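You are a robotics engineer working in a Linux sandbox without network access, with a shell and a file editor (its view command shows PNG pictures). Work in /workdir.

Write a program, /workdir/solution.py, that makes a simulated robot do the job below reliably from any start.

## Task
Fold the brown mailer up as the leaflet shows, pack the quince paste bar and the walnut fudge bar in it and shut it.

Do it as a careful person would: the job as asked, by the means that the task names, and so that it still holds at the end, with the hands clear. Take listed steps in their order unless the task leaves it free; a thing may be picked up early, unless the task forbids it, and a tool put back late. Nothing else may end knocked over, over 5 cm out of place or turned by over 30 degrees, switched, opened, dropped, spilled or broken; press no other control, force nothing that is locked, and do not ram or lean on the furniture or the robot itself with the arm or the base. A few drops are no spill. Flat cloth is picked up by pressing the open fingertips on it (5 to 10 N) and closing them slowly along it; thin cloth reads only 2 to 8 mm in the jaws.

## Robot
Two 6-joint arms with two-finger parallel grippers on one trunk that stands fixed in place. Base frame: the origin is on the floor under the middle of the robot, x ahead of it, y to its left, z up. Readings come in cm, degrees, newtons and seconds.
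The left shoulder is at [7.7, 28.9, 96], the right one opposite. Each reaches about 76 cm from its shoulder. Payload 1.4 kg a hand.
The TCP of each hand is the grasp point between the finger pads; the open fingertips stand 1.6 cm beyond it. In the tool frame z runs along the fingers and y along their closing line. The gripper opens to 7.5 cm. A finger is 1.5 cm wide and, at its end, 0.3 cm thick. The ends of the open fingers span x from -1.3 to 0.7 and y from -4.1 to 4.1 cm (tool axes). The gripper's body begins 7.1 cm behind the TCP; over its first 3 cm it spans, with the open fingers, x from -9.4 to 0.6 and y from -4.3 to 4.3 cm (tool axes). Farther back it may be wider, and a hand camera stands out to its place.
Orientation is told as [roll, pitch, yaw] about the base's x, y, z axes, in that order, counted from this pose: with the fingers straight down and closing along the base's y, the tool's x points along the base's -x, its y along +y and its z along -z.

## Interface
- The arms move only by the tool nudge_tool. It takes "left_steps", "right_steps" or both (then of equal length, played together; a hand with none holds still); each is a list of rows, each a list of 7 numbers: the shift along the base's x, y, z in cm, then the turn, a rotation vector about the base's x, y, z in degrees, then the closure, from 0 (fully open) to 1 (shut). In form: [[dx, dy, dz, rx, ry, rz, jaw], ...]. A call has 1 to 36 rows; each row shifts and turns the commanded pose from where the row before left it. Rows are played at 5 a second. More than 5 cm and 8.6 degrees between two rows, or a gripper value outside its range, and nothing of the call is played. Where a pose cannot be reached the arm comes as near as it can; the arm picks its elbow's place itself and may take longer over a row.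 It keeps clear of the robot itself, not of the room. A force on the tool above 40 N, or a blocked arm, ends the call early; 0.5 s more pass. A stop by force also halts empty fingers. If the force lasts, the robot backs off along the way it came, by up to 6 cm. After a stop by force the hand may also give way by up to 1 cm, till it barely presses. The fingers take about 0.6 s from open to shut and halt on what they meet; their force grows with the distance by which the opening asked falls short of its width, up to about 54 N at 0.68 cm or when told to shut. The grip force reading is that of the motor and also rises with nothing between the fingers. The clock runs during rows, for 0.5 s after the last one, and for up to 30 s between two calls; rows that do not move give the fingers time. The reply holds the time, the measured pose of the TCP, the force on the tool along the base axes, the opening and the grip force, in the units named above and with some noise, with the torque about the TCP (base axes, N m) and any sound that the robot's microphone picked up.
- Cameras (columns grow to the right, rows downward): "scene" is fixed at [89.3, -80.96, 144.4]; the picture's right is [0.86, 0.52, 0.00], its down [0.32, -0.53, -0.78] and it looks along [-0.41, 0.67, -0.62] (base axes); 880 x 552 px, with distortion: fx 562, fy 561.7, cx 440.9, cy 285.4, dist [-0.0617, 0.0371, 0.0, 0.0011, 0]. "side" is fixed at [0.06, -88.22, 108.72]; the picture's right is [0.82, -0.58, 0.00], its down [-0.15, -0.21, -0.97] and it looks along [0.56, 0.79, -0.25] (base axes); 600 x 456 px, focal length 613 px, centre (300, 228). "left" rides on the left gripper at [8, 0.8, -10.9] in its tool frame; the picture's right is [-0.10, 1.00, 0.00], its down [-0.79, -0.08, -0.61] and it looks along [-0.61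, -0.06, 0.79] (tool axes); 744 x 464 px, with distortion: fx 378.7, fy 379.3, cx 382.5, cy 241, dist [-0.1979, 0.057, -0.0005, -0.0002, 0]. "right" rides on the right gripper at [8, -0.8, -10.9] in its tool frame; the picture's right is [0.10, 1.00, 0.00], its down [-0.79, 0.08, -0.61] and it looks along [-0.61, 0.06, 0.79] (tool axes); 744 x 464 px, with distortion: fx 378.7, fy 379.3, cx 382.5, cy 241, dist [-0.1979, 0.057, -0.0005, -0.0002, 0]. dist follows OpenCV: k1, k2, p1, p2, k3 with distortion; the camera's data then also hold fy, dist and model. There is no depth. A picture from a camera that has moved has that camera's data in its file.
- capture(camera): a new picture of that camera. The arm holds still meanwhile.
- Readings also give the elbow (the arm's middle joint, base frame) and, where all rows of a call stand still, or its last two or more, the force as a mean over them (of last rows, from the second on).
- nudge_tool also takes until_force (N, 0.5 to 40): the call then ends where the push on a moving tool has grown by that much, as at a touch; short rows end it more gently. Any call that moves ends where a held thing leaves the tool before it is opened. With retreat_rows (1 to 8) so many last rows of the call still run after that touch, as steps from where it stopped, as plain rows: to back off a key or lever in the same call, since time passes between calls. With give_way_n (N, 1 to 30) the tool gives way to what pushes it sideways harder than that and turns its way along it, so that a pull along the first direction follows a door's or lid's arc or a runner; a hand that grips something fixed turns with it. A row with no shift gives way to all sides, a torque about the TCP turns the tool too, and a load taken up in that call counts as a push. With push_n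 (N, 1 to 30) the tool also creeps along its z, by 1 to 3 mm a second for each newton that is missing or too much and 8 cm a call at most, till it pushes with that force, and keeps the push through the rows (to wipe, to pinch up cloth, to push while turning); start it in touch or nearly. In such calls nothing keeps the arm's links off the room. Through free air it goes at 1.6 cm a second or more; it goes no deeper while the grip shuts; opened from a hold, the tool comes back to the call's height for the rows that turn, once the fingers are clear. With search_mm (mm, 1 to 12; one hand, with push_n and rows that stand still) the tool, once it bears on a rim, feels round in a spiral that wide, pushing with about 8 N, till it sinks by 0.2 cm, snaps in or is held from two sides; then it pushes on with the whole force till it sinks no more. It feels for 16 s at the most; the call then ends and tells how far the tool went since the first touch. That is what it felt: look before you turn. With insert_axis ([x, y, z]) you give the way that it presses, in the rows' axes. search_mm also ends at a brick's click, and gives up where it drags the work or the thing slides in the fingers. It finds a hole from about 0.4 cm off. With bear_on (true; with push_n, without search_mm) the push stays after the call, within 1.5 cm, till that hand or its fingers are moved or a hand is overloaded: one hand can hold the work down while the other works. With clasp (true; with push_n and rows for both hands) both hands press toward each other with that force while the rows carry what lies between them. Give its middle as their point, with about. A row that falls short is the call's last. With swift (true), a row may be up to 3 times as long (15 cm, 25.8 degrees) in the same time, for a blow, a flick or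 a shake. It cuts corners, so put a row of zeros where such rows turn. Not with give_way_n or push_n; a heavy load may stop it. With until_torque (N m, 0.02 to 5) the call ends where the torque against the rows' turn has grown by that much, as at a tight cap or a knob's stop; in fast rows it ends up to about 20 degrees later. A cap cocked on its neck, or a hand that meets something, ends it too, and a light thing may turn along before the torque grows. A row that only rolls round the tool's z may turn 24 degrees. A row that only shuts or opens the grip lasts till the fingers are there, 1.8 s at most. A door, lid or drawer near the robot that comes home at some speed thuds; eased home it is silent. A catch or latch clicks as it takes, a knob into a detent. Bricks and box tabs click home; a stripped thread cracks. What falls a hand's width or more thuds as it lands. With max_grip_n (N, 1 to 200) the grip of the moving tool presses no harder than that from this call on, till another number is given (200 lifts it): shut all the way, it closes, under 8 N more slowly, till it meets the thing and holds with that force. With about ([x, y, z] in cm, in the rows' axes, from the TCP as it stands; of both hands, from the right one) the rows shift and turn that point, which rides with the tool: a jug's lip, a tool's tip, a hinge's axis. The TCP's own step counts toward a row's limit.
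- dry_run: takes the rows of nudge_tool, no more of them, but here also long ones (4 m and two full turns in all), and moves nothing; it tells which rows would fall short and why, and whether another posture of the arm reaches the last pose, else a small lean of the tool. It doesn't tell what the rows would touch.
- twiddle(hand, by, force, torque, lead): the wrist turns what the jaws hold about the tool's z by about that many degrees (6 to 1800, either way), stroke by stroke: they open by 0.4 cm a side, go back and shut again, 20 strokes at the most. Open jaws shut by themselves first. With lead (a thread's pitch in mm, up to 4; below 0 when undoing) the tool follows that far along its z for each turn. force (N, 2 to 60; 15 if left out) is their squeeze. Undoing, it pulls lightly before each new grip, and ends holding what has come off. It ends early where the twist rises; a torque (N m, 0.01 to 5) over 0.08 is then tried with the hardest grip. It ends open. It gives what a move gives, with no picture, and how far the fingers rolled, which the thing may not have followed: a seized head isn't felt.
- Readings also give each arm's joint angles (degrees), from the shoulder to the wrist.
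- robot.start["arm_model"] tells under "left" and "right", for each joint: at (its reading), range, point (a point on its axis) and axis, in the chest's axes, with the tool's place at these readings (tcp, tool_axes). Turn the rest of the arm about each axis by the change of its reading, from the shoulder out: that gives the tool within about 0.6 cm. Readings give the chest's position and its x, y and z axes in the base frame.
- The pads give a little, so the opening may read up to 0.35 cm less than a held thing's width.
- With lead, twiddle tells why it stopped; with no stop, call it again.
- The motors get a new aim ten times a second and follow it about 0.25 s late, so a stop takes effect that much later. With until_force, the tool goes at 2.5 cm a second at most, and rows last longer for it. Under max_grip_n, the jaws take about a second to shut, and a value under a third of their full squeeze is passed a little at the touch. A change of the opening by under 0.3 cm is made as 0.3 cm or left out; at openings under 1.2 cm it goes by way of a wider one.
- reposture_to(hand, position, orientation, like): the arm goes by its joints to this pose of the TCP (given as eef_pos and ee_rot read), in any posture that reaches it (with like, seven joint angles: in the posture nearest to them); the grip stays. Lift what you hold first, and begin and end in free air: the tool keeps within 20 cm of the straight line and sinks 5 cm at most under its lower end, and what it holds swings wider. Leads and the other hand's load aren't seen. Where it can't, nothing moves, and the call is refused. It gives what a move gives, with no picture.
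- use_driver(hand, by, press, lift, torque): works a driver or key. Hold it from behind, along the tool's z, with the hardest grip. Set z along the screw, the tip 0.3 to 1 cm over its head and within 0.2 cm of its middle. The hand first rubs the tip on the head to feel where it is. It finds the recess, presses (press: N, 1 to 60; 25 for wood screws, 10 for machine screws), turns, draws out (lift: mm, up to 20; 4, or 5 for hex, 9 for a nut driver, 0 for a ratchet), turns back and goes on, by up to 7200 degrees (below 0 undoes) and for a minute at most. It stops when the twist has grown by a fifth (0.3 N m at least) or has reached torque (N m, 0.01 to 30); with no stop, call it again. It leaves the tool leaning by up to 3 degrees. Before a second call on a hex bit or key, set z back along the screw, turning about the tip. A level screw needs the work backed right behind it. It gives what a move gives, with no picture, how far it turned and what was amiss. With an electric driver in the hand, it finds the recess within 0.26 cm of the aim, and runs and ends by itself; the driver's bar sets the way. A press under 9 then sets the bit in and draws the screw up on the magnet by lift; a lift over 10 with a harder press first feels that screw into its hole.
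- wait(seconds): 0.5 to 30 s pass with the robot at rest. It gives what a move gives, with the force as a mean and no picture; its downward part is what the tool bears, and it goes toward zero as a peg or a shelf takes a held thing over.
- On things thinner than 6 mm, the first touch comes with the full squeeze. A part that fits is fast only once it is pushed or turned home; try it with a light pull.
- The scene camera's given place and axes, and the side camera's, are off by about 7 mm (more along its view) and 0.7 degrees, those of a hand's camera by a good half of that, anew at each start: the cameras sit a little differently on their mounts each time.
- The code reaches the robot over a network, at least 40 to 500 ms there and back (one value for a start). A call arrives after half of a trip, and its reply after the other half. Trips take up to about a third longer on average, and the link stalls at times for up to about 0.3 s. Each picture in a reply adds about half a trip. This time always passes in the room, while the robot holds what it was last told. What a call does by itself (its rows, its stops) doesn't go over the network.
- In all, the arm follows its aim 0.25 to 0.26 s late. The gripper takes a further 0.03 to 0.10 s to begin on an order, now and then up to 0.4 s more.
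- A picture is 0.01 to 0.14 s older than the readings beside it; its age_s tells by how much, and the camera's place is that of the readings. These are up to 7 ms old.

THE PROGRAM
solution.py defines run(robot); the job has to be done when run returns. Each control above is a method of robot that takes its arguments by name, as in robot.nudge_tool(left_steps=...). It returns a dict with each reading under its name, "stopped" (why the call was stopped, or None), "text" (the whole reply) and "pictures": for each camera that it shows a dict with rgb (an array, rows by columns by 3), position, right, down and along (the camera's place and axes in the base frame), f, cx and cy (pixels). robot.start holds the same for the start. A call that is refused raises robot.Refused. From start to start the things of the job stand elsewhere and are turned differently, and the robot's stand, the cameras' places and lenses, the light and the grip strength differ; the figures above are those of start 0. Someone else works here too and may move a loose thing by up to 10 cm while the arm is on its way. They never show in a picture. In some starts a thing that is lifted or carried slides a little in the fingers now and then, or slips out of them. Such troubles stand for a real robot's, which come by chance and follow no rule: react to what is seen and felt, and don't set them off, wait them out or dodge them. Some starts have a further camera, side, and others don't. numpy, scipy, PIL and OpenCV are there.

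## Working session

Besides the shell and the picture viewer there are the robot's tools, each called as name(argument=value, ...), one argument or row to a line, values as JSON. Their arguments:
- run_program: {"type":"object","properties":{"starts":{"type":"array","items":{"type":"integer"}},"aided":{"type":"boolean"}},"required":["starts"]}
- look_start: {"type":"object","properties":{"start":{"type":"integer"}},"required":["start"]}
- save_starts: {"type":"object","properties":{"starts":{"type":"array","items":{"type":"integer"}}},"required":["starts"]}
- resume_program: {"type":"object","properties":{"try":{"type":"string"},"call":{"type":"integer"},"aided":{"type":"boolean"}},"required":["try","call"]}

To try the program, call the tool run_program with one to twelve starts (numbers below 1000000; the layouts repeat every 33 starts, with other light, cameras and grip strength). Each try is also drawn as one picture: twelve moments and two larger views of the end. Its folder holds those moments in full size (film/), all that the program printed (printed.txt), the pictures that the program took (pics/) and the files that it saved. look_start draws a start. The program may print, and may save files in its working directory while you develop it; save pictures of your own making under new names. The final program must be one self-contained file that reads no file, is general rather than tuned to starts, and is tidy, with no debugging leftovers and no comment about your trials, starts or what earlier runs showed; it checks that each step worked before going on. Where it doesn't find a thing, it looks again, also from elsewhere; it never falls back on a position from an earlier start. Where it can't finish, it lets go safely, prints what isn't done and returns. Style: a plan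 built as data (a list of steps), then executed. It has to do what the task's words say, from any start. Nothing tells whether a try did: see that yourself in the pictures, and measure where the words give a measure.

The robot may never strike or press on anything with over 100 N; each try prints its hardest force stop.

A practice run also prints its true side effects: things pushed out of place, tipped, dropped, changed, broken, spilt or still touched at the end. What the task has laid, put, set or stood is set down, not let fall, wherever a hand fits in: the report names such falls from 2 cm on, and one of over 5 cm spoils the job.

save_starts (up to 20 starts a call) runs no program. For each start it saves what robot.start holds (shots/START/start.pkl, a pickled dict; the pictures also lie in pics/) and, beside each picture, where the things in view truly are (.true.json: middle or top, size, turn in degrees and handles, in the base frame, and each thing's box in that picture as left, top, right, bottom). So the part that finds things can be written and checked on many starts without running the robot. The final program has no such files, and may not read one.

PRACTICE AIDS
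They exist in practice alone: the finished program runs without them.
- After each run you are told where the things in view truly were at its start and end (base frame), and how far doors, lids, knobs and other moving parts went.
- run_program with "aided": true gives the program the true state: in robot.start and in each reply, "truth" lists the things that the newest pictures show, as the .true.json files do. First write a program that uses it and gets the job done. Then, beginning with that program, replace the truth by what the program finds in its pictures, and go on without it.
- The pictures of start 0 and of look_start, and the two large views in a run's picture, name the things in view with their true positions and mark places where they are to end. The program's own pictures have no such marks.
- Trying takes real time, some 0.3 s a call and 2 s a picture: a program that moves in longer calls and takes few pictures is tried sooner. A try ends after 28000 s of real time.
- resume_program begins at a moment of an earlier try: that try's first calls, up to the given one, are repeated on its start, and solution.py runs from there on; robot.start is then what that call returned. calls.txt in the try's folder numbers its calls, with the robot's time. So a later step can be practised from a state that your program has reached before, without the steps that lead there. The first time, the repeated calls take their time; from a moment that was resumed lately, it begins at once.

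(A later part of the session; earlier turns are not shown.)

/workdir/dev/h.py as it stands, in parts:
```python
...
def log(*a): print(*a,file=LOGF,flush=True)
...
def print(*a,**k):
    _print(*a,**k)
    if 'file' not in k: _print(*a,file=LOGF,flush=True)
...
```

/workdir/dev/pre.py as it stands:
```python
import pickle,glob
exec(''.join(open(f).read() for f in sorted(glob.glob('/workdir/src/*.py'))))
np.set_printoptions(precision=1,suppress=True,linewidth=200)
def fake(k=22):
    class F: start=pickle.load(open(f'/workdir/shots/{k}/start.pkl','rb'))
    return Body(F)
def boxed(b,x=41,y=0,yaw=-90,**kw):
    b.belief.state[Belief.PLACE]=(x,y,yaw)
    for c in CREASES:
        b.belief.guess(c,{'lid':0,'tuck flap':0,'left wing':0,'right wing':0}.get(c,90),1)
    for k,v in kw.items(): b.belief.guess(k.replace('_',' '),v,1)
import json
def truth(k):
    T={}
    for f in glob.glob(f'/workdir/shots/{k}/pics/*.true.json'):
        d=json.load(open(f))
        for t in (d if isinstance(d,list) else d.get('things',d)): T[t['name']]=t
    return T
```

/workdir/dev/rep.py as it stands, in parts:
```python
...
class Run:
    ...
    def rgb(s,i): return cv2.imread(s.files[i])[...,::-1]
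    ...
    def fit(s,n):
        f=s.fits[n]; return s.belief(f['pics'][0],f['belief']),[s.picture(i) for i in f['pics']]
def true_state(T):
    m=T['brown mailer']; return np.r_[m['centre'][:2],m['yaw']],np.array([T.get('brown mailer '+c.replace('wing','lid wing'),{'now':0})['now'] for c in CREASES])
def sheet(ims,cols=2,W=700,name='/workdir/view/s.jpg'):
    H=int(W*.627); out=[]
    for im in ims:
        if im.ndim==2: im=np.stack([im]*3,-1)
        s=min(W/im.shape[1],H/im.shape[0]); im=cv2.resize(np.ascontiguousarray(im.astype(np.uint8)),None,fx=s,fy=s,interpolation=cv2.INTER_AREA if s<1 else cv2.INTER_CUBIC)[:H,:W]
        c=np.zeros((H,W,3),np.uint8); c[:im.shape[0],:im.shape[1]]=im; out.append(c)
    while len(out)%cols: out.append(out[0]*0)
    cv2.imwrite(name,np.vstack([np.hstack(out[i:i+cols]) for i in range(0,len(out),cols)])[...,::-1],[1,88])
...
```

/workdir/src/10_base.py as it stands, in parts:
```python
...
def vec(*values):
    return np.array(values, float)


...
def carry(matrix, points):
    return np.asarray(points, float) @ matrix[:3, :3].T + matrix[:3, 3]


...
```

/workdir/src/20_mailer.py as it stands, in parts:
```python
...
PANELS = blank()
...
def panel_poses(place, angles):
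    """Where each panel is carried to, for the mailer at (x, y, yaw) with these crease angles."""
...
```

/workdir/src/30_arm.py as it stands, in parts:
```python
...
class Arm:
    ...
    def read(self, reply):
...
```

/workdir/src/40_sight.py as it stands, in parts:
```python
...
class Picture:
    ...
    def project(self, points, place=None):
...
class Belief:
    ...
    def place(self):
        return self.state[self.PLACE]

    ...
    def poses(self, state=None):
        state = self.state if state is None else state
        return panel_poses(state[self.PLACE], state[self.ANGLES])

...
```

run_program(
  starts=[22,0,8,13,10,21],
  aided=true,
)

```text
start 22: the program ran to its end; ended at 328 s after 178 calls; force stops 0; side effects: none; picture: runs/058_start22/film.png
truly, at the start (base frame, cm): brown mailer middle [42.1, -17.7, 74.1], turned 6.0 degrees; quince paste bar middle [35.1, 20.1, 74.9], turned -131.0 degrees; brown mailer inside top [42.0, -17.3, 74.3], turned 6.0 degrees; walnut fudge bar middle [43.0, -50.0, 74.8], turned -104.0 degrees; brown mailer left lid wing middle [30.0, -1.5, 74.1], turned to 0.0 degrees (shut 90.0, open 0.0); brown mailer tuck flap middle [39.6, 7.6, 74.1], turned to -0.0 degrees (shut 90.0, open 0.0); brown mailer left back ear middle [29.8, -10.3, 74.1], turned to 0.0 degrees (shut 90.0, open 0.0); brown mailer lid middle [40.4, -0.5, 74.1], turned to -0.0 degrees (shut 90.0, open 0.0); brown mailer back wall middle [41.2, -9.0, 74.1], turned to -0.0 degrees (shut 90.0, open 0.0); brown mailer left outer wall middle [29.7, -18.9, 74.1], turned to -0.0 degrees (shut 90.0, open 0.0); brown mailer left wall top middle [26.4, -19.2, 74.1], turned to -0.0 degrees (shut 90.0, open 0.0); brown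 mailer left inner wall middle [23.1, -19.6, 74.1], turned to -0.0 degrees (shut 90.0, open 0.0); brown mailer right lid wing middle [50.8, 0.5, 74.1], turned to 0.0 degrees (shut 90.0, open 0.0); brown mailer right back ear middle [52.7, -8.1, 74.1], turned to 0.0 degrees (shut 90.0, open 0.0); brown mailer left front ear middle [31.5, -27.3, 74.1], turned to -0.0 degrees (shut 90.0, open 0.0); brown mailer front wall middle [42.9, -26.3, 74.1], turned to 0.0 degrees (shut 90.0, open 0.0)
truly, at the end (base frame, cm): brown mailer middle [38.5, -1.2, 74.1], turned 0.0 degrees; quince paste bar middle [43.1, 41.6, 74.9], turned 179.0 degrees; brown mailer inside top [38.6, -0.8, 74.3], turned 0.0 degrees; walnut fudge bar middle [43.0, -50.0, 74.8], turned -104.0 degrees; brown mailer tuck flap middle [38.6, 4.0, 93.8], turned to 10.6 degrees (shut 90.0, open 0.0); brown mailer left lid wing middle [28.1, 4.0, 85.7], turned to 0.1 degrees (shut 90.0, open 0.0); brown mailer lid middle [38.6, 4.0, 85.7], turned to -11.5 degrees (shut 90.0, open 0.0); brown mailer left back ear middle [27.8, 5.8, 77.3], turned to -44.4 degrees (shut 90.0, open 0.0); brown mailer right lid wing middle [49.0, 3.9, 85.7], turned to 0.0 degrees (shut 90.0, open 0.0); brown mailer back wall middle [38.6, 4.0, 77.2], turned to 97.7 degrees (shut 90.0, open 0.0); brown mailer left front ear middle [27.0, -8.6, 76.5], turned to 0.0 degrees (shut 90.0, open 0.0); brown mailer front wall middle [38.5, -8.7, 76.6], turned to 53.3 degrees (shut 90.0, open 0.0); brown mailer right back ear middle [49.4, 5.7, 77.3], turned to -44.4 degrees (shut 90.0, open 0.0); brown mailer left outer wall middle [26.1, -1.2, 74.2], turned to 0.0 degrees (shut 90.0, open 0.0); brown mailer left wall top middle [22.8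, -1.1, 74.2], turned to -0.0 degrees (shut 90.0, open 0.0); brown mailer left inner wall middle [19.4, -1.1, 74.2], turned to -0.0 degrees (shut 90.0, open 0.0)
truly, parts that move: brown mailer left lid wing turns from 90 (shut) to 0 (open) degrees: 0 at the start, 0 to 0.1 on the way, 0.1 at the end; brown mailer tuck flap turns from 90 (shut) to 0 (open) degrees: -0 at the start, -0 to 31.9 on the way, 10.6 at the end; brown mailer left back ear turns from 90 (shut) to 0 (open) degrees: 0 at the start, -78.4 to 0 on the way, -44.4 at the end; brown mailer lid turns from 90 (shut) to 0 (open) degrees: -0 at the start, -27.7 to 9.8 on the way, -11.5 at the end; brown mailer back wall turns from 90 (shut) to 0 (open) degrees: -0 at the start, -0 to 162.5 on the way, 97.7 at the end; brown mailer left outer wall turns from 90 (shut) to 0 (open) degrees: -0 at the start, -0 to 0.2 on the way, 0 at the end; brown mailer left wall top turns from 90 (shut) to 0 (open) degrees: -0 at the start, -0 to -0 on the way, -0 at the end; brown mailer left inner wall turns from 90 (shut) to 0 (open) degrees: -0 at the start, -0 to -0 on the way, -0 at the end
Not done: stand both walls upright; turn the mailer to face the robot; fold the left ears in; fold the right ears in; fold and lock the right side wall; fold and lock the left side wall; pack the quince paste bar; pack the walnut fudge bar; fold the left wing; fold the right wing; fold the tuck flap; shut the lid
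END 6.3 call 178 t327 cpu8 pics 51 M(38.5,-1.2,74.1 y0 t0) err(-0.2 -0.2 -0.1) fwall=68/53 Lfear=-3/0 Rfear=-4/0
tries 6.2 6.3

start 0: the program ran to its end; ended at 402 s after 250 calls; force stops 0; side effects: none; picture: runs/058_start0/film.png
truly, at the start (base frame, cm): brown mailer middle [47.2, -0.8, 74.1], turned -54.0 degrees; quince paste bar middle [48.4, 34.0, 74.9], turned -13.0 degrees; brown mailer inside top [47.5, -0.6, 74.3], turned -54.0 degrees; walnut fudge bar middle [59.0, -49.2, 74.8], turned -31.0 degrees; brown mailer left inner wall middle [36.0, 14.6, 74.1], turned to 0.0 degrees (shut 90.0, open 0.0); brown mailer left wall top middle [37.9, 11.9, 74.1], turned to 0.0 degrees (shut 90.0, open 0.0); brown mailer left front ear middle [33.5, 3.4, 74.1], turned to -0.0 degrees (shut 90.0, open 0.0); brown mailer left outer wall middle [39.9, 9.2, 74.1], turned to -0.0 degrees (shut 90.0, open 0.0); brown mailer left back ear middle [47.4, 13.5, 74.1], turned to 0.0 degrees (shut 90.0, open 0.0); brown mailer front wall middle [40.2, -5.9, 74.1], turned to 0.0 degrees (shut 90.0, open 0.0); brown mailer back wall middle [54.3, 4.3, 74.1], turned to -0.0 degrees (shut 90.0, open 0.0); brown mailer left lid wing middle [55.1, 17.8, 74.1], turned to 0.0 degrees (shut 90.0, open 0.0); brown mailer lid middle [61.2, 9.3, 74.1], turned to -0.0 degrees (shut 90.0, open 0.0); brown mailer right front ear middle [47.0, -15.2, 74.1], turned to -0.0 degrees (shut 90.0, open 0.0); brown mailer right outer wall middle [54.5, -10.9, 74.1], turned to -0.0 degrees (shut 90.0, open 0.0); brown mailer right back ear middle [60.9, -5.1, 74.1], turned to 0.0 degrees (shut 90.0, open 0.0)
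truly, at the end (base frame, cm): brown mailer middle [42.7, -9.5, 74.2], turned 1.0 degrees; quince paste bar middle [41.4, 41.7, 74.9], turned 0.0 degrees; brown mailer inside top [42.7, -9.1, 74.3], turned 1.0 degrees; walnut fudge bar middle [40.6, -41.3, 74.8], turned 0.0 degrees; brown mailer left front ear middle [31.3, -17.2, 76.4], turned to 0.0 degrees (shut 90.0, open 0.0); brown mailer front wall middle [42.7, -17.1, 76.5], turned to 50.6 degrees (shut 90.0, open 0.0); brown mailer left outer wall middle [30.3, -9.7, 74.2], turned to 0.0 degrees (shut 90.0, open 0.0); brown mailer tuck flap middle [42.4, 14.8, 76.3], turned to 52.6 degrees (shut 90.0, open 0.0); brown mailer left wall top middle [26.9, -9.7, 74.2], turned to -0.0 degrees (shut 90.0, open 0.0); brown mailer left inner wall middle [23.6, -9.7, 74.2], turned to -0.0 degrees (shut 90.0, open 0.0); brown mailer left lid wing middle [32.0, 7.7, 74.2], turned to 0.1 degrees (shut 90.0, open 0.0); brown mailer right front ear middle [54.2, -16.9, 76.4], turned to 0.0 degrees (shut 90.0, open 0.0); brown mailer lid middle [42.5, 7.7, 74.2], turned to -0.0 degrees (shut 90.0, open 0.0); brown mailer left back ear middle [31.1, -1.1, 74.2], turned to 0.1 degrees (shut 90.0, open 0.0); brown mailer back wall middle [42.6, -0.8, 74.2], turned to 0.0 degrees (shut 90.0, open 0.0); brown mailer right outer wall middle [55.1, -9.4, 74.2], turned to 0.0 degrees (shut 90.0, open 0.0)
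truly, parts that move: brown mailer left inner wall turns from 90 (shut) to 0 (open) degrees: 0 at the start, 0 to 0 on the way, -0 at the end; brown mailer left wall top turns from 90 (shut) to 0 (open) degrees: 0 at the start, 0 to 0 on the way, -0 at the end; brown mailer left front ear turns from 90 (shut) to 0 (open) degrees: -0 at the start, -0 to -0 on the way, 0 at the end; brown mailer left outer wall turns from 90 (shut) to 0 (open) degrees: -0 at the start, -0 to -0 on the way, 0 at the end; brown mailer left back ear turns from 90 (shut) to 0 (open) degrees: 0 at the start, 0 to 0.1 on the way, 0.1 at the end; brown mailer front wall turns from 90 (shut) to 0 (open) degrees: 0 at the start, 0 to 98.9 on the way, 50.6 at the end; brown mailer back wall turns from 90 (shut) to 0 (open) degrees: -0 at the start, -0 to 0.3 on the way, 0 at the end; brown mailer left lid wing turns from 90 (shut) to 0 (open) degrees: 0 at the start, 0 to 0.1 on the way, 0.1 at the end
raise the back wall: the left hand cannot reach [ 31.3  -2.  104. ]
Not done: raise the back wall; stand both walls upright; turn the mailer to face the robot; fold the left ears in; fold the right ears in; fold and lock the right side wall; fold and lock the left side wall; pack the quince paste bar; pack the walnut fudge bar; fold the left wing; fold the right wing; fold the tuck flap; shut the lid
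END 5.1 call 250 t402 cpu13 pics 83 M(42.7,-9.5,74.2 y1 t0) err(1.0 0.3 -0.5) bwall=50/0 tuck=18/53
tries 3.2 3.3 3.4 3.5 3.6

start 8: the program ran to its end; ended at 339 s after 195 calls; force stops 0; side effects: none; picture: runs/058_start8/film.png
truly, at the start (base frame, cm): brown mailer middle [49.9, -20.4, 74.1], turned 150.0 degrees; quince paste bar middle [48.0, 17.8, 74.9], turned 82.0 degrees; brown mailer inside top [49.7, -20.7, 74.3], turned 150.0 degrees; walnut fudge bar middle [55.3, -56.3, 74.8], turned -24.0 degrees; brown mailer tuck flap middle [37.2, -42.4, 74.1], turned to -0.0 degrees (shut 90.0, open 0.0); brown mailer right lid wing middle [32.2, -30.1, 74.1], turned to 0.0 degrees (shut 90.0, open 0.0); brown mailer lid middle [41.3, -35.3, 74.1], turned to -0.0 degrees (shut 90.0, open 0.0); brown mailer left lid wing middle [50.3, -40.6, 74.1], turned to 0.0 degrees (shut 90.0, open 0.0); brown mailer right back ear middle [35.7, -22.0, 74.1], turned to 0.0 degrees (shut 90.0, open 0.0); brown mailer back wall middle [45.5, -27.9, 74.1], turned to -0.0 degrees (shut 90.0, open 0.0)
truly, at the end (base frame, cm): brown mailer middle [46.7, 23.6, 74.1], turned -180.0 degrees; quince paste bar middle [43.5, 41.6, 74.9], turned 180.0 degrees; brown mailer inside top [46.7, 23.2, 74.3], turned -180.0 degrees; walnut fudge bar middle [55.3, -56.3, 74.8], turned -24.0 degrees; brown mailer tuck flap middle [46.7, 9.2, 91.8], turned to 10.5 degrees (shut 90.0, open 0.0); brown mailer right lid wing middle [36.3, 12.5, 84.5], turned to 0.1 degrees (shut 90.0, open 0.0); brown mailer right front ear middle [35.2, 31.3, 76.2], turned to 0.4 degrees (shut 90.0, open 0.0); brown mailer lid middle [46.7, 12.5, 84.4], turned to 0.4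 degrees (shut 90.0, open 0.0); brown mailer front wall middle [46.7, 31.4, 76.2], turned to 43.4 degrees (shut 90.0, open 0.0); brown mailer right outer wall middle [34.3, 23.6, 74.2], turned to 0.0 degrees (shut 90.0, open 0.0); brown mailer right back ear middle [35.2, 16.5, 76.7], turned to 0.0 degrees (shut 90.0, open 0.0); brown mailer right wall top middle [30.9, 23.6, 74.2], turned to 0.3 degrees (shut 90.0, open 0.0); brown mailer right inner wall middle [27.6, 23.5, 74.2], turned to 0.1 degrees (shut 90.0, open 0.0); brown mailer back wall middle [46.7, 16.5, 76.9], turned to 62.0 degrees (shut 90.0, open 0.0); brown mailer left lid wing middle [57.2, 12.5, 84.5], turned to 0.6 degrees (shut 90.0, open 0.0); brown mailer left front ear middle [58.2, 31.4, 76.2], turned to -0.0 degrees (shut 90.0, open 0.0)
truly, parts that move: brown mailer tuck flap turns from 90 (shut) to 0 (open) degrees: -0 at the start, -0 to 25.3 on the way, 10.5 at the end; brown mailer right lid wing turns from 90 (shut) to 0 (open) degrees: 0 at the start, 0 to 0.1 on the way, 0.1 at the end; brown mailer lid turns from 90 (shut) to 0 (open) degrees: -0 at the start, -0 to 9.8 on the way, 0.4 at the end; brown mailer left lid wing turns from 90 (shut) to 0 (open) degrees: 0 at the start, 0 to 0.6 on the way, 0.6 at the end; brown mailer right back ear turns from 90 (shut) to 0 (open) degrees: 0 at the start, 0 to 0.1 on the way, 0 at the end; brown mailer back wall turns from 90 (shut) to 0 (open) degrees: -0 at the start, -0.8 to 113.6 on the way, 62 at the end; brown mailer right outer wall turns from 90 (shut) to 0 (open) degrees: -0 at the start, -10.8 to 0.9 on the way, 0 at the end; brown mailer right wall top turns from 90 (shut) to 0 (open) degrees: -0 at the start, -0 to 0.4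 on the way, 0.3 at the end
raise the front wall: the mailer is not to be seen
stand both walls upright: the move was cut short (stopped in row 6 (left hand): the arm was blocked; the commanded pose is now the measured one)
Not done: stand both walls upright; turn the mailer to face the robot; fold the left ears in; fold the right ears in; fold and lock the right side wall; fold and lock the left side wall; pack the quince paste bar; pack the walnut fudge bar; fold the left wing; fold the right wing; fold the tuck flap; shut the lid
END 6.3 call 195 t338 cpu9 pics 63 M(46.7,23.6,74.1 y-180 t0) err(-0.5 -0.1 0.8) fwall=76/43 Rfear=-5/0
tries 6.2 6.3

start 13: the program ran to its end; ended at 639 s after 304 calls; force stops 0; side effects: none; picture: runs/058_start13/film.png
truly, at the start (base frame, cm): brown mailer middle [31.6, -9.7, 74.1], turned -90.0 degrees; quince paste bar middle [41.9, 22.3, 74.9], turned 25.0 degrees; brown mailer inside top [32.0, -9.7, 74.3], turned -90.0 degrees; walnut fudge bar middle [41.9, -42.3, 74.8], turned -134.0 degrees; brown mailer left front ear middle [23.0, 1.8, 74.1], turned to -0.0 degrees (shut 90.0, open 0.0); brown mailer left wall top middle [31.5, 6.1, 74.1], turned to 0.0 degrees (shut 90.0, open 0.0); brown mailer left outer wall middle [31.5, 2.7, 74.1], turned to -0.0 degrees (shut 90.0, open 0.0); brown mailer left inner wall middle [31.5, 9.4, 74.1], turned to 0.0 degrees (shut 90.0, open 0.0); brown mailer left back ear middle [40.1, 1.8, 74.1], turned to 0.0 degrees (shut 90.0, open 0.0); brown mailer front wall middle [22.9, -9.7, 74.1], turned to 0.0 degrees (shut 90.0, open 0.0); brown mailer back wall middle [40.3, -9.7, 74.1], turned to -0.0 degrees (shut 90.0, open 0.0); neck gasket middle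 [27.6, -81.0, 74.3], turned -90.0 degrees; brown mailer left lid wing middle [48.9, 0.8, 74.1], turned to 0.0 degrees (shut 90.0, open 0.0); level sleeve middle [47.6, -75.0, 77.5], turned -90.0 degrees; riser tube middle [47.6, -81.0, 83.6], turned -90.0 degrees; brown mailer right front ear middle [23.0, -21.2, 74.1], turned to -0.0 degrees (shut 90.0, open 0.0)
truly, at the end (base frame, cm): brown mailer middle [41.1, 0.1, 74.1], turned -90.0 degrees; quince paste bar middle [42.4, 41.1, 74.9], turned 0.0 degrees; brown mailer inside top [41.5, 0.1, 74.3], turned -90.0 degrees; walnut fudge bar middle [42.3, -41.8, 74.8], turned -180.0 degrees; brown mailer right lid wing middle [50.0, -10.3, 85.3], turned to 0.0 degrees (shut 90.0, open 0.0); brown mailer left lid wing middle [49.9, 10.6, 85.3], turned to 0.3 degrees (shut 90.0, open 0.0); brown mailer right front ear middle [37.9, -9.1, 77.1], turned to 84.9 degrees (shut 90.0, open 0.0); brown mailer left front ear middle [37.9, 9.3, 77.1], turned to 86.9 degrees (shut 90.0, open 0.0); brown mailer right inner wall middle [41.1, -19.0, 74.2], turned to -0.0 degrees (shut 90.0, open 0.0); brown mailer tuck flap middle [52.0, 0.2, 93.2], turned to 12.2 degrees (shut 90.0, open 0.0); brown mailer left inner wall middle [41.0, 19.2, 74.2], turned to -0.0 degrees (shut 90.0, open 0.0); brown mailer right wall top middle [41.1, -15.7, 74.2], turned to 0.0 degrees (shut 90.0, open 0.0); brown mailer right back ear middle [45.1, -9.1, 77.6], turned to 83.0 degrees (shut 90.0, open 0.0); brown mailer left wall top middle [41.1, 15.9, 74.2], turned to -0.0 degrees (shut 90.0, open 0.0); brown mailer left back ear middle [45.0, 9.5, 77.6], turned to 81.2 degrees (shut 90.0, open 0.0); brown mailer right outer wall middle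 [41.1, -12.3, 74.2], turned to 0.1 degrees (shut 90.0, open 0.0)
truly, parts that move: brown mailer left front ear turns from 90 (shut) to 0 (open) degrees: -0 at the start, -29.4 to 156.4 on the way, 86.9 at the end; brown mailer left wall top turns from 90 (shut) to 0 (open) degrees: 0 at the start, 0 to 0 on the way, -0 at the end; brown mailer left outer wall turns from 90 (shut) to 0 (open) degrees: -0 at the start, -0 to -0 on the way, 0 at the end; brown mailer left inner wall turns from 90 (shut) to 0 (open) degrees: 0 at the start, 0 to 0 on the way, -0 at the end; brown mailer left back ear turns from 90 (shut) to 0 (open) degrees: 0 at the start, -27.9 to 148.7 on the way, 81.2 at the end; brown mailer front wall turns from 90 (shut) to 0 (open) degrees: 0 at the start, 0 to 149.1 on the way, 88.7 at the end; brown mailer back wall turns from 90 (shut) to 0 (open) degrees: -0 at the start, -0 to 148.3 on the way, 76.2 at the end; brown mailer left lid wing turns from 90 (shut) to 0 (open) degrees: 0 at the start, 0 to 0.3 on the way, 0.3 at the end
fold and lock the right side wall: the right hand cannot reach [ 53.  -17.4  86.8]
fold and lock the right side wall: the right hand cannot reach [ 53.1 -17.4  86.8]
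fold and lock the right side wall: the right hand cannot reach [ 53.  -17.3  86.8]
Not done: fold and lock the right side wall; fold and lock the left side wall; pack the quince paste bar; pack the walnut fudge bar; fold the left wing; fold the right wing; fold the tuck flap; shut the lid
END 10.3 call 304 t637 cpu12 pics 74 M(41.1,0.1,74.1 y-90 t0) err(0.3 0.3 0.5) fwall=79/89 Lfear=79/87
tries 3.2 7.2 10.2 10.3

start 10: the program ran to its end; ended at 624 s after 345 calls; force stops 0; side effects: none; picture: runs/058_start10/film.png
truly, at the start (base frame, cm): brown mailer middle [40.8, 0.0, 74.1], turned -73.0 degrees; quince paste bar middle [38.3, 33.8, 74.9], turned 62.0 degrees; brown mailer inside top [41.2, 0.1, 74.3], turned -73.0 degrees; walnut fudge bar middle [66.5, -21.2, 74.8], turned -69.0 degrees; brown mailer left wall top middle [36.1, 15.1, 74.1], turned to 0.0 degrees (shut 90.0, open 0.0); brown mailer left inner wall middle [35.1, 18.2, 74.1], turned to 0.0 degrees (shut 90.0, open 0.0); brown mailer left front ear middle [29.2, 8.4, 74.1], turned to -0.0 degrees (shut 90.0, open 0.0); brown mailer left outer wall middle [37.1, 11.8, 74.1], turned to -0.0 degrees (shut 90.0, open 0.0); brown mailer left back ear middle [45.5, 13.5, 74.1], turned to 0.0 degrees (shut 90.0, open 0.0); brown mailer front wall middle [32.5, -2.6, 74.1], turned to 0.0 degrees (shut 90.0, open 0.0); brown mailer back wall middle [49.1, 2.6, 74.1], turned to -0.0 degrees (shut 90.0, open 0.0); brown mailer left lid wing middle [54.2, 15.2, 74.1], turned to 0.0 degrees (shut 90.0, open 0.0); neck gasket middle [37.6, -66.0, 74.3], turned -90.0 degrees; brown mailer lid middle [57.2, 5.2, 74.1], turned to -0.0 degrees (shut 90.0, open 0.0); brown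 mailer right front ear middle [36.1, -13.5, 74.1], turned to -0.0 degrees (shut 90.0, open 0.0); brown mailer right outer wall middle [44.5, -11.8, 74.1], turned to -0.0 degrees (shut 90.0, open 0.0)
truly, at the end (base frame, cm): brown mailer middle [31.1, -2.8, 79.6], turned -87.0 degrees; quince paste bar middle [42.7, 41.0, 74.9], turned 0.0 degrees; brown mailer inside top [31.3, -2.8, 79.3], turned -87.0 degrees; walnut fudge bar middle [42.4, -41.8, 74.8], turned 0.0 degrees; brown mailer front wall middle [32.4, -2.7, 86.2], turned to 82.2 degrees (shut 90.0, open 0.0); brown mailer left front ear middle [32.7, 6.5, 83.9], turned to 85.9 degrees (shut 90.0, open 0.0); brown mailer right front ear middle [33.8, -11.8, 83.9], turned to 86.5 degrees (shut 90.0, open 0.0); brown mailer left outer wall middle [30.4, 9.6, 79.6], turned to 1.0 degrees (shut 90.0, open 0.0); brown mailer right inner wall middle [37.7, -12.5, 81.2], turned to 64.7 degrees (shut 90.0, open 0.0); brown mailer left wall top middle [30.2, 13.0, 79.7], turned to 1.2 degrees (shut 90.0, open 0.0); brown mailer right outer wall middle [34.1, -13.8, 80.2], turned to 52.0 degrees (shut 90.0, open 0.0); brown mailer right wall top middle [36.8, -15.5, 80.9], turned to 48.0 degrees (shut 90.0, open 0.0); brown mailer left inner wall middle [30.2, 16.3, 79.7], turned to 1.0 degrees (shut 90.0, open 0.0); brown mailer left back ear middle [34.9, 6.9, 76.7], turned to 80.2 degrees (shut 90.0, open 0.0); brown mailer right back ear middle [36.0, -11.8, 76.7], turned to 82.1 degrees (shut 90.0, open 0.0); brown mailer back wall middle [35.6, -2.5, 74.2], turned to 75.7 degrees (shut 90.0, open 0.0)
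truly, parts that move: brown mailer left wall top turns from 90 (shut) to 0 (open) degrees: 0 at the start, 0 to 1.2 on the way, 1.2 at the end; brown mailer left inner wall turns from 90 (shut) to 0 (open) degrees: 0 at the start, 0 to 1 on the way, 1 at the end; brown mailer left front ear turns from 90 (shut) to 0 (open) degrees: -0 at the start, -26.8 to 159.3 on the way, 85.9 at the end; brown mailer left outer wall turns from 90 (shut) to 0 (open) degrees: -0 at the start, -0 to 1.9 on the way, 1 at the end; brown mailer left back ear turns from 90 (shut) to 0 (open) degrees: 0 at the start, -25.9 to 151.8 on the way, 80.2 at the end; brown mailer front wall turns from 90 (shut) to 0 (open) degrees: 0 at the start, 0 to 147.8 on the way, 82.2 at the end; brown mailer back wall turns from 90 (shut) to 0 (open) degrees: -0 at the start, -0.1 to 147.2 on the way, 75.7 at the end; brown mailer left lid wing turns from 90 (shut) to 0 (open) degrees: 0 at the start, 0 to 0.1 on the way, 0.1 at the end
clear the walnut fudge bar out of the way: the walnut fudge bar had to be drawn nearer first
fold and lock the right side wall: the move was cut short (right hand out of reach, approached as far as the arm can: row 8 (row 8: the arm would meet the other arm; short by 0.4 cm and 1.0 degrees))
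Not done: fold and lock the right side wall; fold and lock the left side wall; pack the quince paste bar; pack the walnut fudge bar; fold the left wing; fold the right wing; fold the tuck flap; shut the lid
END 10.1 call 345 t624 cpu14 pics 80 M(31.1,-2.8,79.6 y-87 t75) err(10.2 2.8 -2.7) fwall=88/82 bwall=83/76 Rout=90/52 Rtop=70/48 Rin=109/65
tries 2.2 3.2 3.3 7.2

start 21: the program ran to its end; ended at 668 s after 315 calls; force stops 0; side effects: none; picture: runs/058_start21/film.png
truly, at the start (base frame, cm): brown mailer middle [44.3, -10.6, 74.1], turned 165.0 degrees; quince paste bar middle [34.5, 28.1, 74.9], turned -61.0 degrees; brown mailer inside top [44.2, -11.0, 74.3], turned 165.0 degrees; walnut fudge bar middle [41.3, -46.0, 74.8], turned -61.0 degrees; brown mailer right lid wing middle [29.8, -24.6, 74.1], turned to 0.0 degrees (shut 90.0, open 0.0); brown mailer lid middle [39.9, -27.3, 74.1], turned to -0.0 degrees (shut 90.0, open 0.0); brown mailer tuck flap middle [37.8, -35.2, 74.1], turned to -0.0 degrees (shut 90.0, open 0.0); brown mailer back wall middle [42.1, -19.0, 74.1], turned to -0.0 degrees (shut 90.0, open 0.0); brown mailer right back ear middle [31.0, -15.9, 74.1], turned to 0.0 degrees (shut 90.0, open 0.0); brown mailer right front ear middle [35.4, 0.6, 74.1], turned to -0.0 degrees (shut 90.0, open 0.0); brown mailer right inner wall middle [25.9, -5.7, 74.1], turned to 0.0 degrees (shut 90.0, open 0.0); brown mailer right wall top middle [29.1, -6.5, 74.1], turned to -0.0 degrees (shut 90.0, open 0.0); brown mailer left lid wing middle [50.0, -30.0, 74.1], turned to 0.0 degrees (shut 90.0, open 0.0); brown mailer right outer wall middle [32.4, -7.4, 74.1], turned to -0.0 degrees (shut 90.0, open 0.0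); brown mailer left back ear middle [53.2, -21.8, 74.1], turned to 0.0 degrees (shut 90.0, open 0.0); brown mailer front wall middle [46.6, -2.2, 74.1], turned to 0.0 degrees (shut 90.0, open 0.0)
truly, at the end (base frame, cm): brown mailer middle [25.2, -6.9, 79.6], turned -70.0 degrees; quince paste bar middle [42.8, 41.2, 74.9], turned 0.0 degrees; brown mailer inside top [25.5, -6.8, 79.2], turned -70.0 degrees; walnut fudge bar middle [41.3, -46.0, 74.8], turned -61.0 degrees; brown mailer front wall middle [26.3, -6.6, 86.3], turned to 81.7 degrees (shut 90.0, open 0.0); brown mailer right front ear middle [30.3, -14.8, 83.9], turned to 87.0 degrees (shut 90.0, open 0.0); brown mailer left front ear middle [24.1, 2.4, 84.0], turned to 86.7 degrees (shut 90.0, open 0.0); brown mailer right inner wall middle [34.6, -14.4, 81.4], turned to 75.5 degrees (shut 90.0, open 0.0); brown mailer right outer wall middle [31.3, -16.7, 80.2], turned to 52.5 degrees (shut 90.0, open 0.0); brown mailer right wall top middle [34.4, -17.5, 81.0], turned to 33.4 degrees (shut 90.0, open 0.0); brown mailer left wall top middle [19.9, 7.9, 79.6], turned to 1.2 degrees (shut 90.0, open 0.0); brown mailer left outer wall middle [21.0, 4.7, 79.6], turned to 0.9 degrees (shut 90.0, open 0.0); brown mailer left inner wall middle [19.0, 11.1, 79.7], turned to 1.2 degrees (shut 90.0, open 0.0); brown mailer left back ear middle [26.0, 3.3, 76.9], turned to 82.0 degrees (shut 90.0, open 0.0); brown mailer right back ear middle [32.4, -14.3, 76.9], turned to 81.1 degrees (shut 90.0, open 0.0); brown mailer left lid wing middle [34.1, 7.4, 74.5], turned to 1.3 degrees (shut 90.0, open 0.0)
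truly, parts that move: brown mailer right lid wing turns from 90 (shut) to 0 (open) degrees: 0 at the start, -0.1 to 3.4 on the way, -0.1 at the end; brown mailer lid turns from 90 (shut) to 0 (open) degrees: -0 at the start, -24.7 to 9.8 on the way, -8.5 at the end; brown mailer tuck flap turns from 90 (shut) to 0 (open) degrees: -0 at the start, -0 to 30.6 on the way, 12.9 at the end; brown mailer back wall turns from 90 (shut) to 0 (open) degrees: -0 at the start, -0 to 151.6 on the way, 83.9 at the end; brown mailer right back ear turns from 90 (shut) to 0 (open) degrees: 0 at the start, -40.6 to 148.4 on the way, 81.1 at the end; brown mailer right front ear turns from 90 (shut) to 0 (open) degrees: -0 at the start, -32.5 to 157.5 on the way, 87 at the end; brown mailer right inner wall turns from 90 (shut) to 0 (open) degrees: 0 at the start, 0 to 135.1 on the way, 75.5 at the end; brown mailer right wall top turns from 90 (shut) to 0 (open) degrees: -0 at the start, -0.4 to 60.4 on the way, 33.4 at the end
fold and lock the right side wall: the move was cut short (left hand out of reach, approached as far as the arm can: row 8 (row 8: the arm would meet the other arm; short by 0.5 cm and 1.0 degrees))
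Not done: fold and lock the right side wall; fold and lock the left side wall; pack the quince paste bar; pack the walnut fudge bar; fold the left wing; fold the right wing; fold the tuck flap; shut the lid
END 10.1 call 315 t667 cpu12 pics 78 M(25.2,-6.9,79.6 y-70 t74) err(16.2 6.9 -19.9) fwall=89/82 bwall=88/84 Rout=90/52 Rtop=70/33 Rin=109/76
tries 7.2
```

```bash
cd /workdir; cat > dev/lg.sh <<'EOF'
#!/bin/bash
# lg.sh RUN_START FROM TO [exclude regex]
r=${1%_*}; k=${1#*_}; f=$(printf "/workdir/runs/%03d_start%s/log.txt" $r $k)
sed -n "/^== $2/,/^== $3/p" $f | grep -a -v -E "${4:-stand_back|let_go}" | sed 's/-0\.0\b/0/g; s/ 0\.0\b/ 0/g; s/(0\.0\b/(0/g; s/,74\.[12] /,/; s/ t0)/)/; s/ True / /; s/  */ /g' | cut -c1-${C:-170}
EOF
chmod +x dev/lg.sh; for k in 22 0 8 13 10 21; do echo $k $(grep -a "^== [34]\." runs/058_start$k/log.txt | grep -o "M([^)]*)" | sed 's/,74\.[12]//; s/ t0//'); done; dev/lg.sh 58_0 3.1 3.4 "stand_back|look"
```

```text
22 M(42.1,-17.7 y6) M(39.5,-9.2 y0)
0 M(47.2,-0.8 y-54) M(46.6,-5.0 y-34) M(46.3,-8.5 y-23) M(49.9,-9.2 y-12) M(52.7,-8.8 y-4) M(44.2,-9.0 y-1) M(42.6,-9.1 y1)
8 M(49.9,-20.4 y150) M(44.1,8.1 y178)
13 M(31.6,-9.7 y-90) M(34.6,-10.7 y-65) M(38.2,-8.9 y0)
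10 M(40.3,0.2 y-75) M(42.2,-4.9 y-44) M(40.7,-9.7 y-20) M(38.5,-9.5 y-2)
21 M(44.3,-10.6 y165) M(41.2,8.3 y-179)
== 3.1 lay the blank crosswise call 59 t88 M(47.2,-0.8,y-54) err(1.0 -0.1 0) 
 60 slide_blank l(-9.4 24.8 7.3)e(0 0.6 0.3)w1.4 r(16.0 -7.7 7.2)w1.3 
 64 slide_blank l(-9.2 23.8 0.9) r(15.5 -7.4 0.8) 
 65 slide_blank l(-9.1 23.3 0.2)e(-0.8 0.7 0.2)F(-5 -0 4) r(13.8 -5.3 0.4)e(-0.7 0.9 0.4) M(47.4,-0.3,y-53)
 66 slide_blank l(-8.2 22.6 0.4) r(14.2 -4.3 0.6)e(-0.3 1.9 0.6) M(47.1,-0.9,y-54)
 67 slide_blank l(-9.7 19.1 0.3)e(1.5 -0.4 0.3) r(15.5 -4.6 0.4)e(-0.4 0.8 0.4) M(45.9,-3.2,y-48)
 68 slide_blank l(-12.7 16.1 0.3)e(1.0 0.2 0.3) r(16.1 -4.3 0.5)e(-0.8 0.1 0.5) M(45.7,-3.8,y-44)
 69 slide_blank l(-15.5 12.5 0.2)e(0.4 0.7 0.2) r(17.4 -3.3 0.5)F(-2 -3 6) M(45.9,-5.1,y-38)
 70 slide_blank l(-17.3 8.4 0.2)e(0.4 0.9 0.2) r(17.6 -3.0 0.5)e(-0.1 -0.5 0.5)F(-2 -5 8) M(45.8,-5.4,y-37)
 71 slide_blank l(-18.4 3.5 0.2)e(0.5 0.8 0.2)F(2 4 2) r(17.5 -2.1 0.5)e(-0.1 -0.5 0.5)F(-1 -6 10) M(46.3,-5.2,y-35)
 72 slide_blank l(-18.9 -1.1 0.2)e(0.8 1.2 0.2)F(-1 5 4) r(17.4 -1.3 0.5)e(0.4 -0.4 0.5)F(1 -6 10) M(46.6,-5.0,y-34)
 73 ease_off l(-19.8 -0.8 6.1) r(18.2 -1.6 5.9)e(0 -0.1 -0.7) 
== 3.2 lay the blank crosswise call 77 t117 M(46.6,-5.0,y-34) err(1.1 -0.1 0.1) 
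 78 slide_blank l(-8.8 24.6 7.2)w1.6 r(-2.2 -14.3 7.1)w1.6 
 82 slide_blank l(-8.4 24.1 0.8) r(-2.1 -13.8 0.7) 
 83 slide_blank l(-8.3 23.0 0.3)e(-0.2 0.4 0.3) r(-2.6 -12.5 -0.1) 
 84 slide_blank l(-8.7 22.4 0.2)e(-0.6 -0.2 0.2) r(-2.4 -12.5 0) 
 85 slide_blank l(-10.1 20.9 0.2)F(3 4 4) r(-1.6 -12.9 -0.1) M(46.9,-5.6,y-33)
 86 slide_blank l(-11.7 19.0 0.2)e(1.2 0.3 0.2)F(5 4 1) r(-0.6 -13.8 -0.1)e(0 0.6 -0.1) M(47.2,-6.9,y-33)
 87 slide_blank l(-14.1 16.4 0.2)e(1.1 0.1 0.2) r(0.5 -15.0 0) M(46.5,-7.6,y-27)
 88 slide_blank l(-16.2 13.8 0.2)e(1.1 -0.1 0.2)F(3 3 2) r(1.1 -16.3 -0.1) M(46.3,-8.4,y-23)
 89 slide_blank l(-18.0 11.2 0.2)e(1.3 0.1 0.2)F(3 3 3) r(2.6 -16.4 0.4)e(0.4 0.4 0.4) 
 90 slide_blank l(-19.7 8.9 0.2)e(1.3 0.5 0.2)F(3 2 4) r(2.6 -17.6 0) 
 91 ease_off l(-20.5 9.7 6.1)e(-0.5 0.1 -0.1) r(2.8 -18.0 5.9) 
== 3.3 lay the blank crosswise call 95 t142 M(46.3,-8.5,y-23) err(1.1 -0.1 -0.2) 
 96 slide_blank l(-8.5 24.6 6.9)F(-5 -1 -0)w2.4 r(-2.2 -14.2 6.9)w2.5 
 100 slide_blank l(-8.6 24.2 0.8) r(-2.4 -13.8 0.6) 
 101 slide_blank l(-8.4 22.5 0.3)F(-4 3 3) r(-2.7 -11.9 -0.1) M(49.6,-8.8,y-16)
 102 slide_blank l(-8.4 22.4 0.3) r(-2.6 -12.0 -0.1) 
 103 slide_blank l(-9.3 22.0 0.2)e(1.0 0.4 0.2) r(-2.4 -12.3 -0.1) M(49.7,-8.9,y-14)
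 104 slide_blank l(-10.9 20.0 0.2)e(1.5 -0.6 0.2) r(-2.0 -12.9 -0.1) M(49.9,-9.2,y-12)
 105 slide_blank l(-13.4 18.9 0.2)e(1.0 -0.6 0.2)F(5 3 1) r(-1.9 -13.2 -0.1) 
 106 slide_blank l(-15.8 18.3 0.2)e(0.7 0.1 0.2) r(-1.9 -13.7 -0.1) 
 107 slide_blank l(-17.6 17.3 0.2)e(0.8 0.4 0.2)F(3 3 4) r(-1.7 -14.4 -0.1) 
 108 slide_blank l(-19.1 15.8 0.2)e(1.1 0.4 0.2)F(3 3 4) r(-1.4 -14.5 0.2) 
 109 ease_off l(-19.6 16.7 6.1) r(-1.5 -14.8 5.9) 
== 3.4 lay the blank crosswise call 113 t167 M(49.9,-9.2,y-12) err(1.1 -0.2 0.4) 
```

```bash
cd /workdir; dev/lg.sh 58_22 6.1 6.2; dev/lg.sh 58_0 5.1 6 | sed -n '7,24p'; dev/lg.sh 58_8 4.1 5.1 | head -18
```

```text
== 6.1 stand both walls upright call 124 t213 M(39.5,-9.2,y0) err(-0.3 -0.1 0.5) 
 125 squeeze_walls r(-2.8 -17.4 9.8) l(-3.3 26.4 9.4)w0.8 
 126 squeeze_walls r(-3.2 -10.3 3.6) l(-3.1 10.4 3.7) bwall=49 M(39.3,-10.2,y-2)
 127 squeeze_walls r(-3.1 -7.6 4.4) l(-3.1 7.4 4.6) fwall=61 bwall=71 M(39.6,-10.0,74.8 y-2 t7)
 128 squeeze_walls r(-2.9 -6.5 4.9) l(-3.0 6.4 5.1) fwall=72 bwall=88 M(39.8,-9.7,75.0 y-2 t9)
 129 squeeze_walls r(-3.2 -5.1 4.9) l(-2.6 4.5 5.6)e(0.4 -0.6 0.6) fwall=78 bwall=118 M(39.4,-8.5,75.0 y-1 t8)
 130 squeeze_walls r(-3.2 -4.0 4.5) l(-3.0 3.9 4.6) fwall=83 bwall=135 M(39.2,-7.2,74.5 y0 t3)
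 131 squeeze_walls r(-3.0 -3.5 3.2)e(0 -0.7 -1.0) l(-3.0 3.5 4.1)e(0 0.7 0)F(-1 6 6) fwall=92 bwall=139 Lbear=-6 Rbear=-6 M(39.2,-7.1,y1)
 132 squeeze_walls r(-3.0 -3.6 1.7)e(0 -1.5 -1.9)F(1 -9 2) l(-3.0 2.9 3.7)e(0 0.8 0.1)F(-1 13 12) fwall=98 bwall=145 lid=-5 tuck=13 Lbear=-17 Rbear=-17
 133 squeeze_walls r(-3.2 -3.9 0.2)e(-0.2 -2.2 -2.9)F(1 -15 7) l(-3.0 2.4 3.3)e(0 0.7 0.3)F(-3 20 23) fwall=66 bwall=150 lid=-10 Lbear=-32 Rbear=-32 M(39.2,-7.4,y0)
 134 squeeze_walls r(-3.2 -3.9 0.2)e(-0.2 -2.1 -2.9)F(0 -24 13) l(-3.0 2.1 2.9)F(-1 20 23) fwall=68 bwall=156 lid=-18 tuck=9 Lbear=-54 Rbear=-54
 135 squeeze_walls r(-3.2 -3.9 0.2)e(-0.2 -2.2 -2.9)F(-4 -27 19) l(-3.0 2.0 2.4)e(0 0.3 -0.7)F(-1 20 20) fwall=70 bwall=162 lid=-27 Lbear=-75 Rbear=-75
 137 squeeze_walls r(-3.1 -7.8 4.0) l(-3.3 7.6 4.0) fwall=53 bwall=97 lid=-12 Lbear=-43 Rbear=-43 M(38.8,-7.4,y0)
 138 squeeze_walls l(-3.5 16.6 7.0)e(-0.5 0 -0.4) r(-2.9 -16.6 7.4) 
 look#15 142 slr 928/1117 err(-0.2 -0.2 0.3) fwall=70/53 Lfear=-3/0 Rfear=-3/0 | 
== 6.2 stand both walls upright call 142 t252 M(38.8,-7.4,y0) err(-0.2 -0.2 0.3) fwall=70/53 Lfear=-3/0 Rfear=-3/0
 208 pry l(-3.1 29.7 0.6) 
 209 pry l(-3.1 28.3 0.1)F(-2 15 4) r(-2.9 17.1 0.7)e(0.1 -0.4 0.4)F(-1 -11 24) 
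 210 pry l(-3.1 27.9 2.1)e(-0.1 0.6 -1.1)F(1 16 2) r(-2.9 17.1 0.7)e(0.1 -0.4 0.4)F(-1 -11 25) tuck=22
 211 pry l(-3.6 30.0 1.4)e(-0.5 0.1 -0.7) r(-2.7 17.2 0.8)e(0.3 -0.3 0.5)F(-3 -5 24) tuck=7
 look#27 214 slr 388/516 err(1.1 -0.1 -0.3) | 
 215 pry l(-3.2 29.9 5.9) 
 216 pry l(-3.2 29.5 0.5) 
 217 pry l(-3.2 27.9 0.1)F(-4 17 3) r(-3.0 16.8 0.7)e(0.1 -0.4 0.4)F(-4 -14 25) 
 218 pry l(-3.2 22.3 3.3)e(-0.2 -5.0 0.1)F(0 6 -2) r(-3.0 16.9 0.7)e(0.1 -0.4 0.4)F(-0 -11 24) tuck=98
 219 pry l(-3.3 25.0 2.8)e(-0.1 0.7 -0.6) r(-2.8 16.9 0.7)e(0.3 -0.3 0.4)F(-2 -5 25) tuck=61
 look#28 222 slr 316/455 err(1.1 -0.1 -0.5) tuck=18/61 | 
 223 ease_off r(-3.2 16.7 8.0)e(-0.4 -0.2 -0.7) tuck=57 M(42.7,-9.5,y1)
 224 hold_down r(-3.1 -1.9 0.7) 
 225 hold_down r(-3.1 -2.0 0.5)e(-0.1 -0.5 0.2)F(-2 -3 25) 
 226 slip_under l(-2.7 30.2 0.2)e(0.3 0.4 -0.1)F(-1 2 5) tuck=40
 227 slip_under l(-3.7 26.6 0.4)e(-0.7 -0.7 0.1) 
 228 slip_under l(-2.4 26.0 0.6)e(0.6 -0.1 0.3) 
 229 slip_under l(-3.2 25.3 0.2) 
== 4.1 raise the front wall call 72 t96 M(44.1,8.1,y178) err(-0.6 0 1.3) 
 73 raise_front_wall r(2.9 5.7 10.3) 
 74 hold_down r(3.0 2.0 1.2) 
 75 hold_down r(2.9 2.0 0.7)F(1 1 22) Rout=1
 76 pry l(2.7 -13.2 6.0) 
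 77 pry l(3.0 -13.0 0.8) 
 78 pry l(3.0 -11.7 0.1)F(1 -16 4) r(2.9 2.0 0.7)F(-2 8 24) 
 79 pry l(3.0 -11.2 2.5)e(0 -0.5 -1.0)F(-0 -16 1) r(2.9 2.0 0.7)F(-0 9 23) fwall=23
 80 pry l(3.5 -13.3 1.9)e(0.5 -0.1 -0.6) r(3.0 2.1 0.6)F(-1 1 22) fwall=7
 look#11 83 slr 203/291 err(-0.7 0.1 0.8) | 
 84 pry l(3.0 -13.3 5.8) 
 85 pry l(3.0 -13.0 0.8) 
 86 pry l(2.9 -11.3 0.1)F(4 -16 2) r(2.9 2.2 0.7)F(1 11 22) 
 87 pry l(3.0 -6.0 3.4)e(0 4.8 -0.2)F(1 -6 -2) r(2.9 2.2 0.7)F(-1 10 22) fwall=85
 88 pry l(2.9 -8.5 2.7)e(-0.1 -0.6 -0.6) r(2.9 2.2 0.7)F(-1 1 23) fwall=57
 look#12 91 slr False 120/234 err(-0.7 0.1 0.8) fwall=10/57 | 
 look#13 91 slr False 119/234 err(-0.7 -0.4 0.8) fwall=10/57 | 
raise the front wall: the mailer is not to be seen
```

```bash
cd /workdir; cat >> dev/rep.py <<'EOF'
def draw(P,place,angles,colour=(0,255,0),im=None):
    im=P.rgb.copy() if im is None else im; poses=panel_poses(place,angles)
    for n,p in PANELS.items():
        for q in P.project(carry(poses[n],p.rim)): cv2.circle(im,tuple(int(x) for x in q),0,colour,-1)
    return im
def crop(P,im,place,half=17,z=6):
    c=P.project(vec(place[0],place[1],74+z)); r=int(half*P.focal[0]/np.linalg.norm(P.place[:3,3]-vec(place[0],place[1],78)))
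    return cv2.getRectSubPix(np.ascontiguousarray(im),(int(2*r*1.3),int(2*r*1.3*.627)),tuple(map(float,c)))
EOF
grep -a "look#" runs/058_start13/log.txt | tail -12 | cut -c1-150; python3 - <<'EOF'
exec(open('/workdir/dev/rep.py').read())
ims=[]
for name,n in (('58_22',15),('58_13',19),('58_13',21)):
    R=Run(name); B,ps=R.fit(n); print(R.fits[n]['tag'])
    for P in ps: ims.append(crop(P,P.rgb,true_state(P.truth)[0]))
sheet(ims,3,600)
EOF
```

```text
 look#13 100 slr True 381/389 err(0.1 0.1 -0.0)  | 
 look#14 116 slr True 937/1028 err(0.2 0.1 0.1)  | 
 look#15 128 slr True 322/373 err(0.2 0.3 -0.0)  | 
 look#16 153 slr True 851/1099 err(0.2 0.1 0.0)  | 
 look#17 171 slr True 741/1005 err(0.1 0.2 0.7)  | 
 look#18 181 slr True 801/934 err(0.2 0.3 0.5)  | 
 look#19 191 slr True 874/955 err(0.3 0.3 0.4)  | 
 look#20 225 slr True 859/965 err(0.3 0.2 0.4)  | 
 look#21 259 slr True 927/1109 err(0.3 0.3 0.5) Lfear=83/87 | 
 look#22 274 slr True 887/1123 err(0.3 0.3 0.6) fwall=79/89 Lfear=82/87 | 
 look#23 289 slr True 881/1127 err(0.3 0.3 0.6) fwall=79/89 Lfear=80/87 | 
 look#24 304 slr True 883/1116 err(0.3 0.3 0.5) fwall=79/89 Lfear=79/87 | 
6.1
7.2
9.1
```

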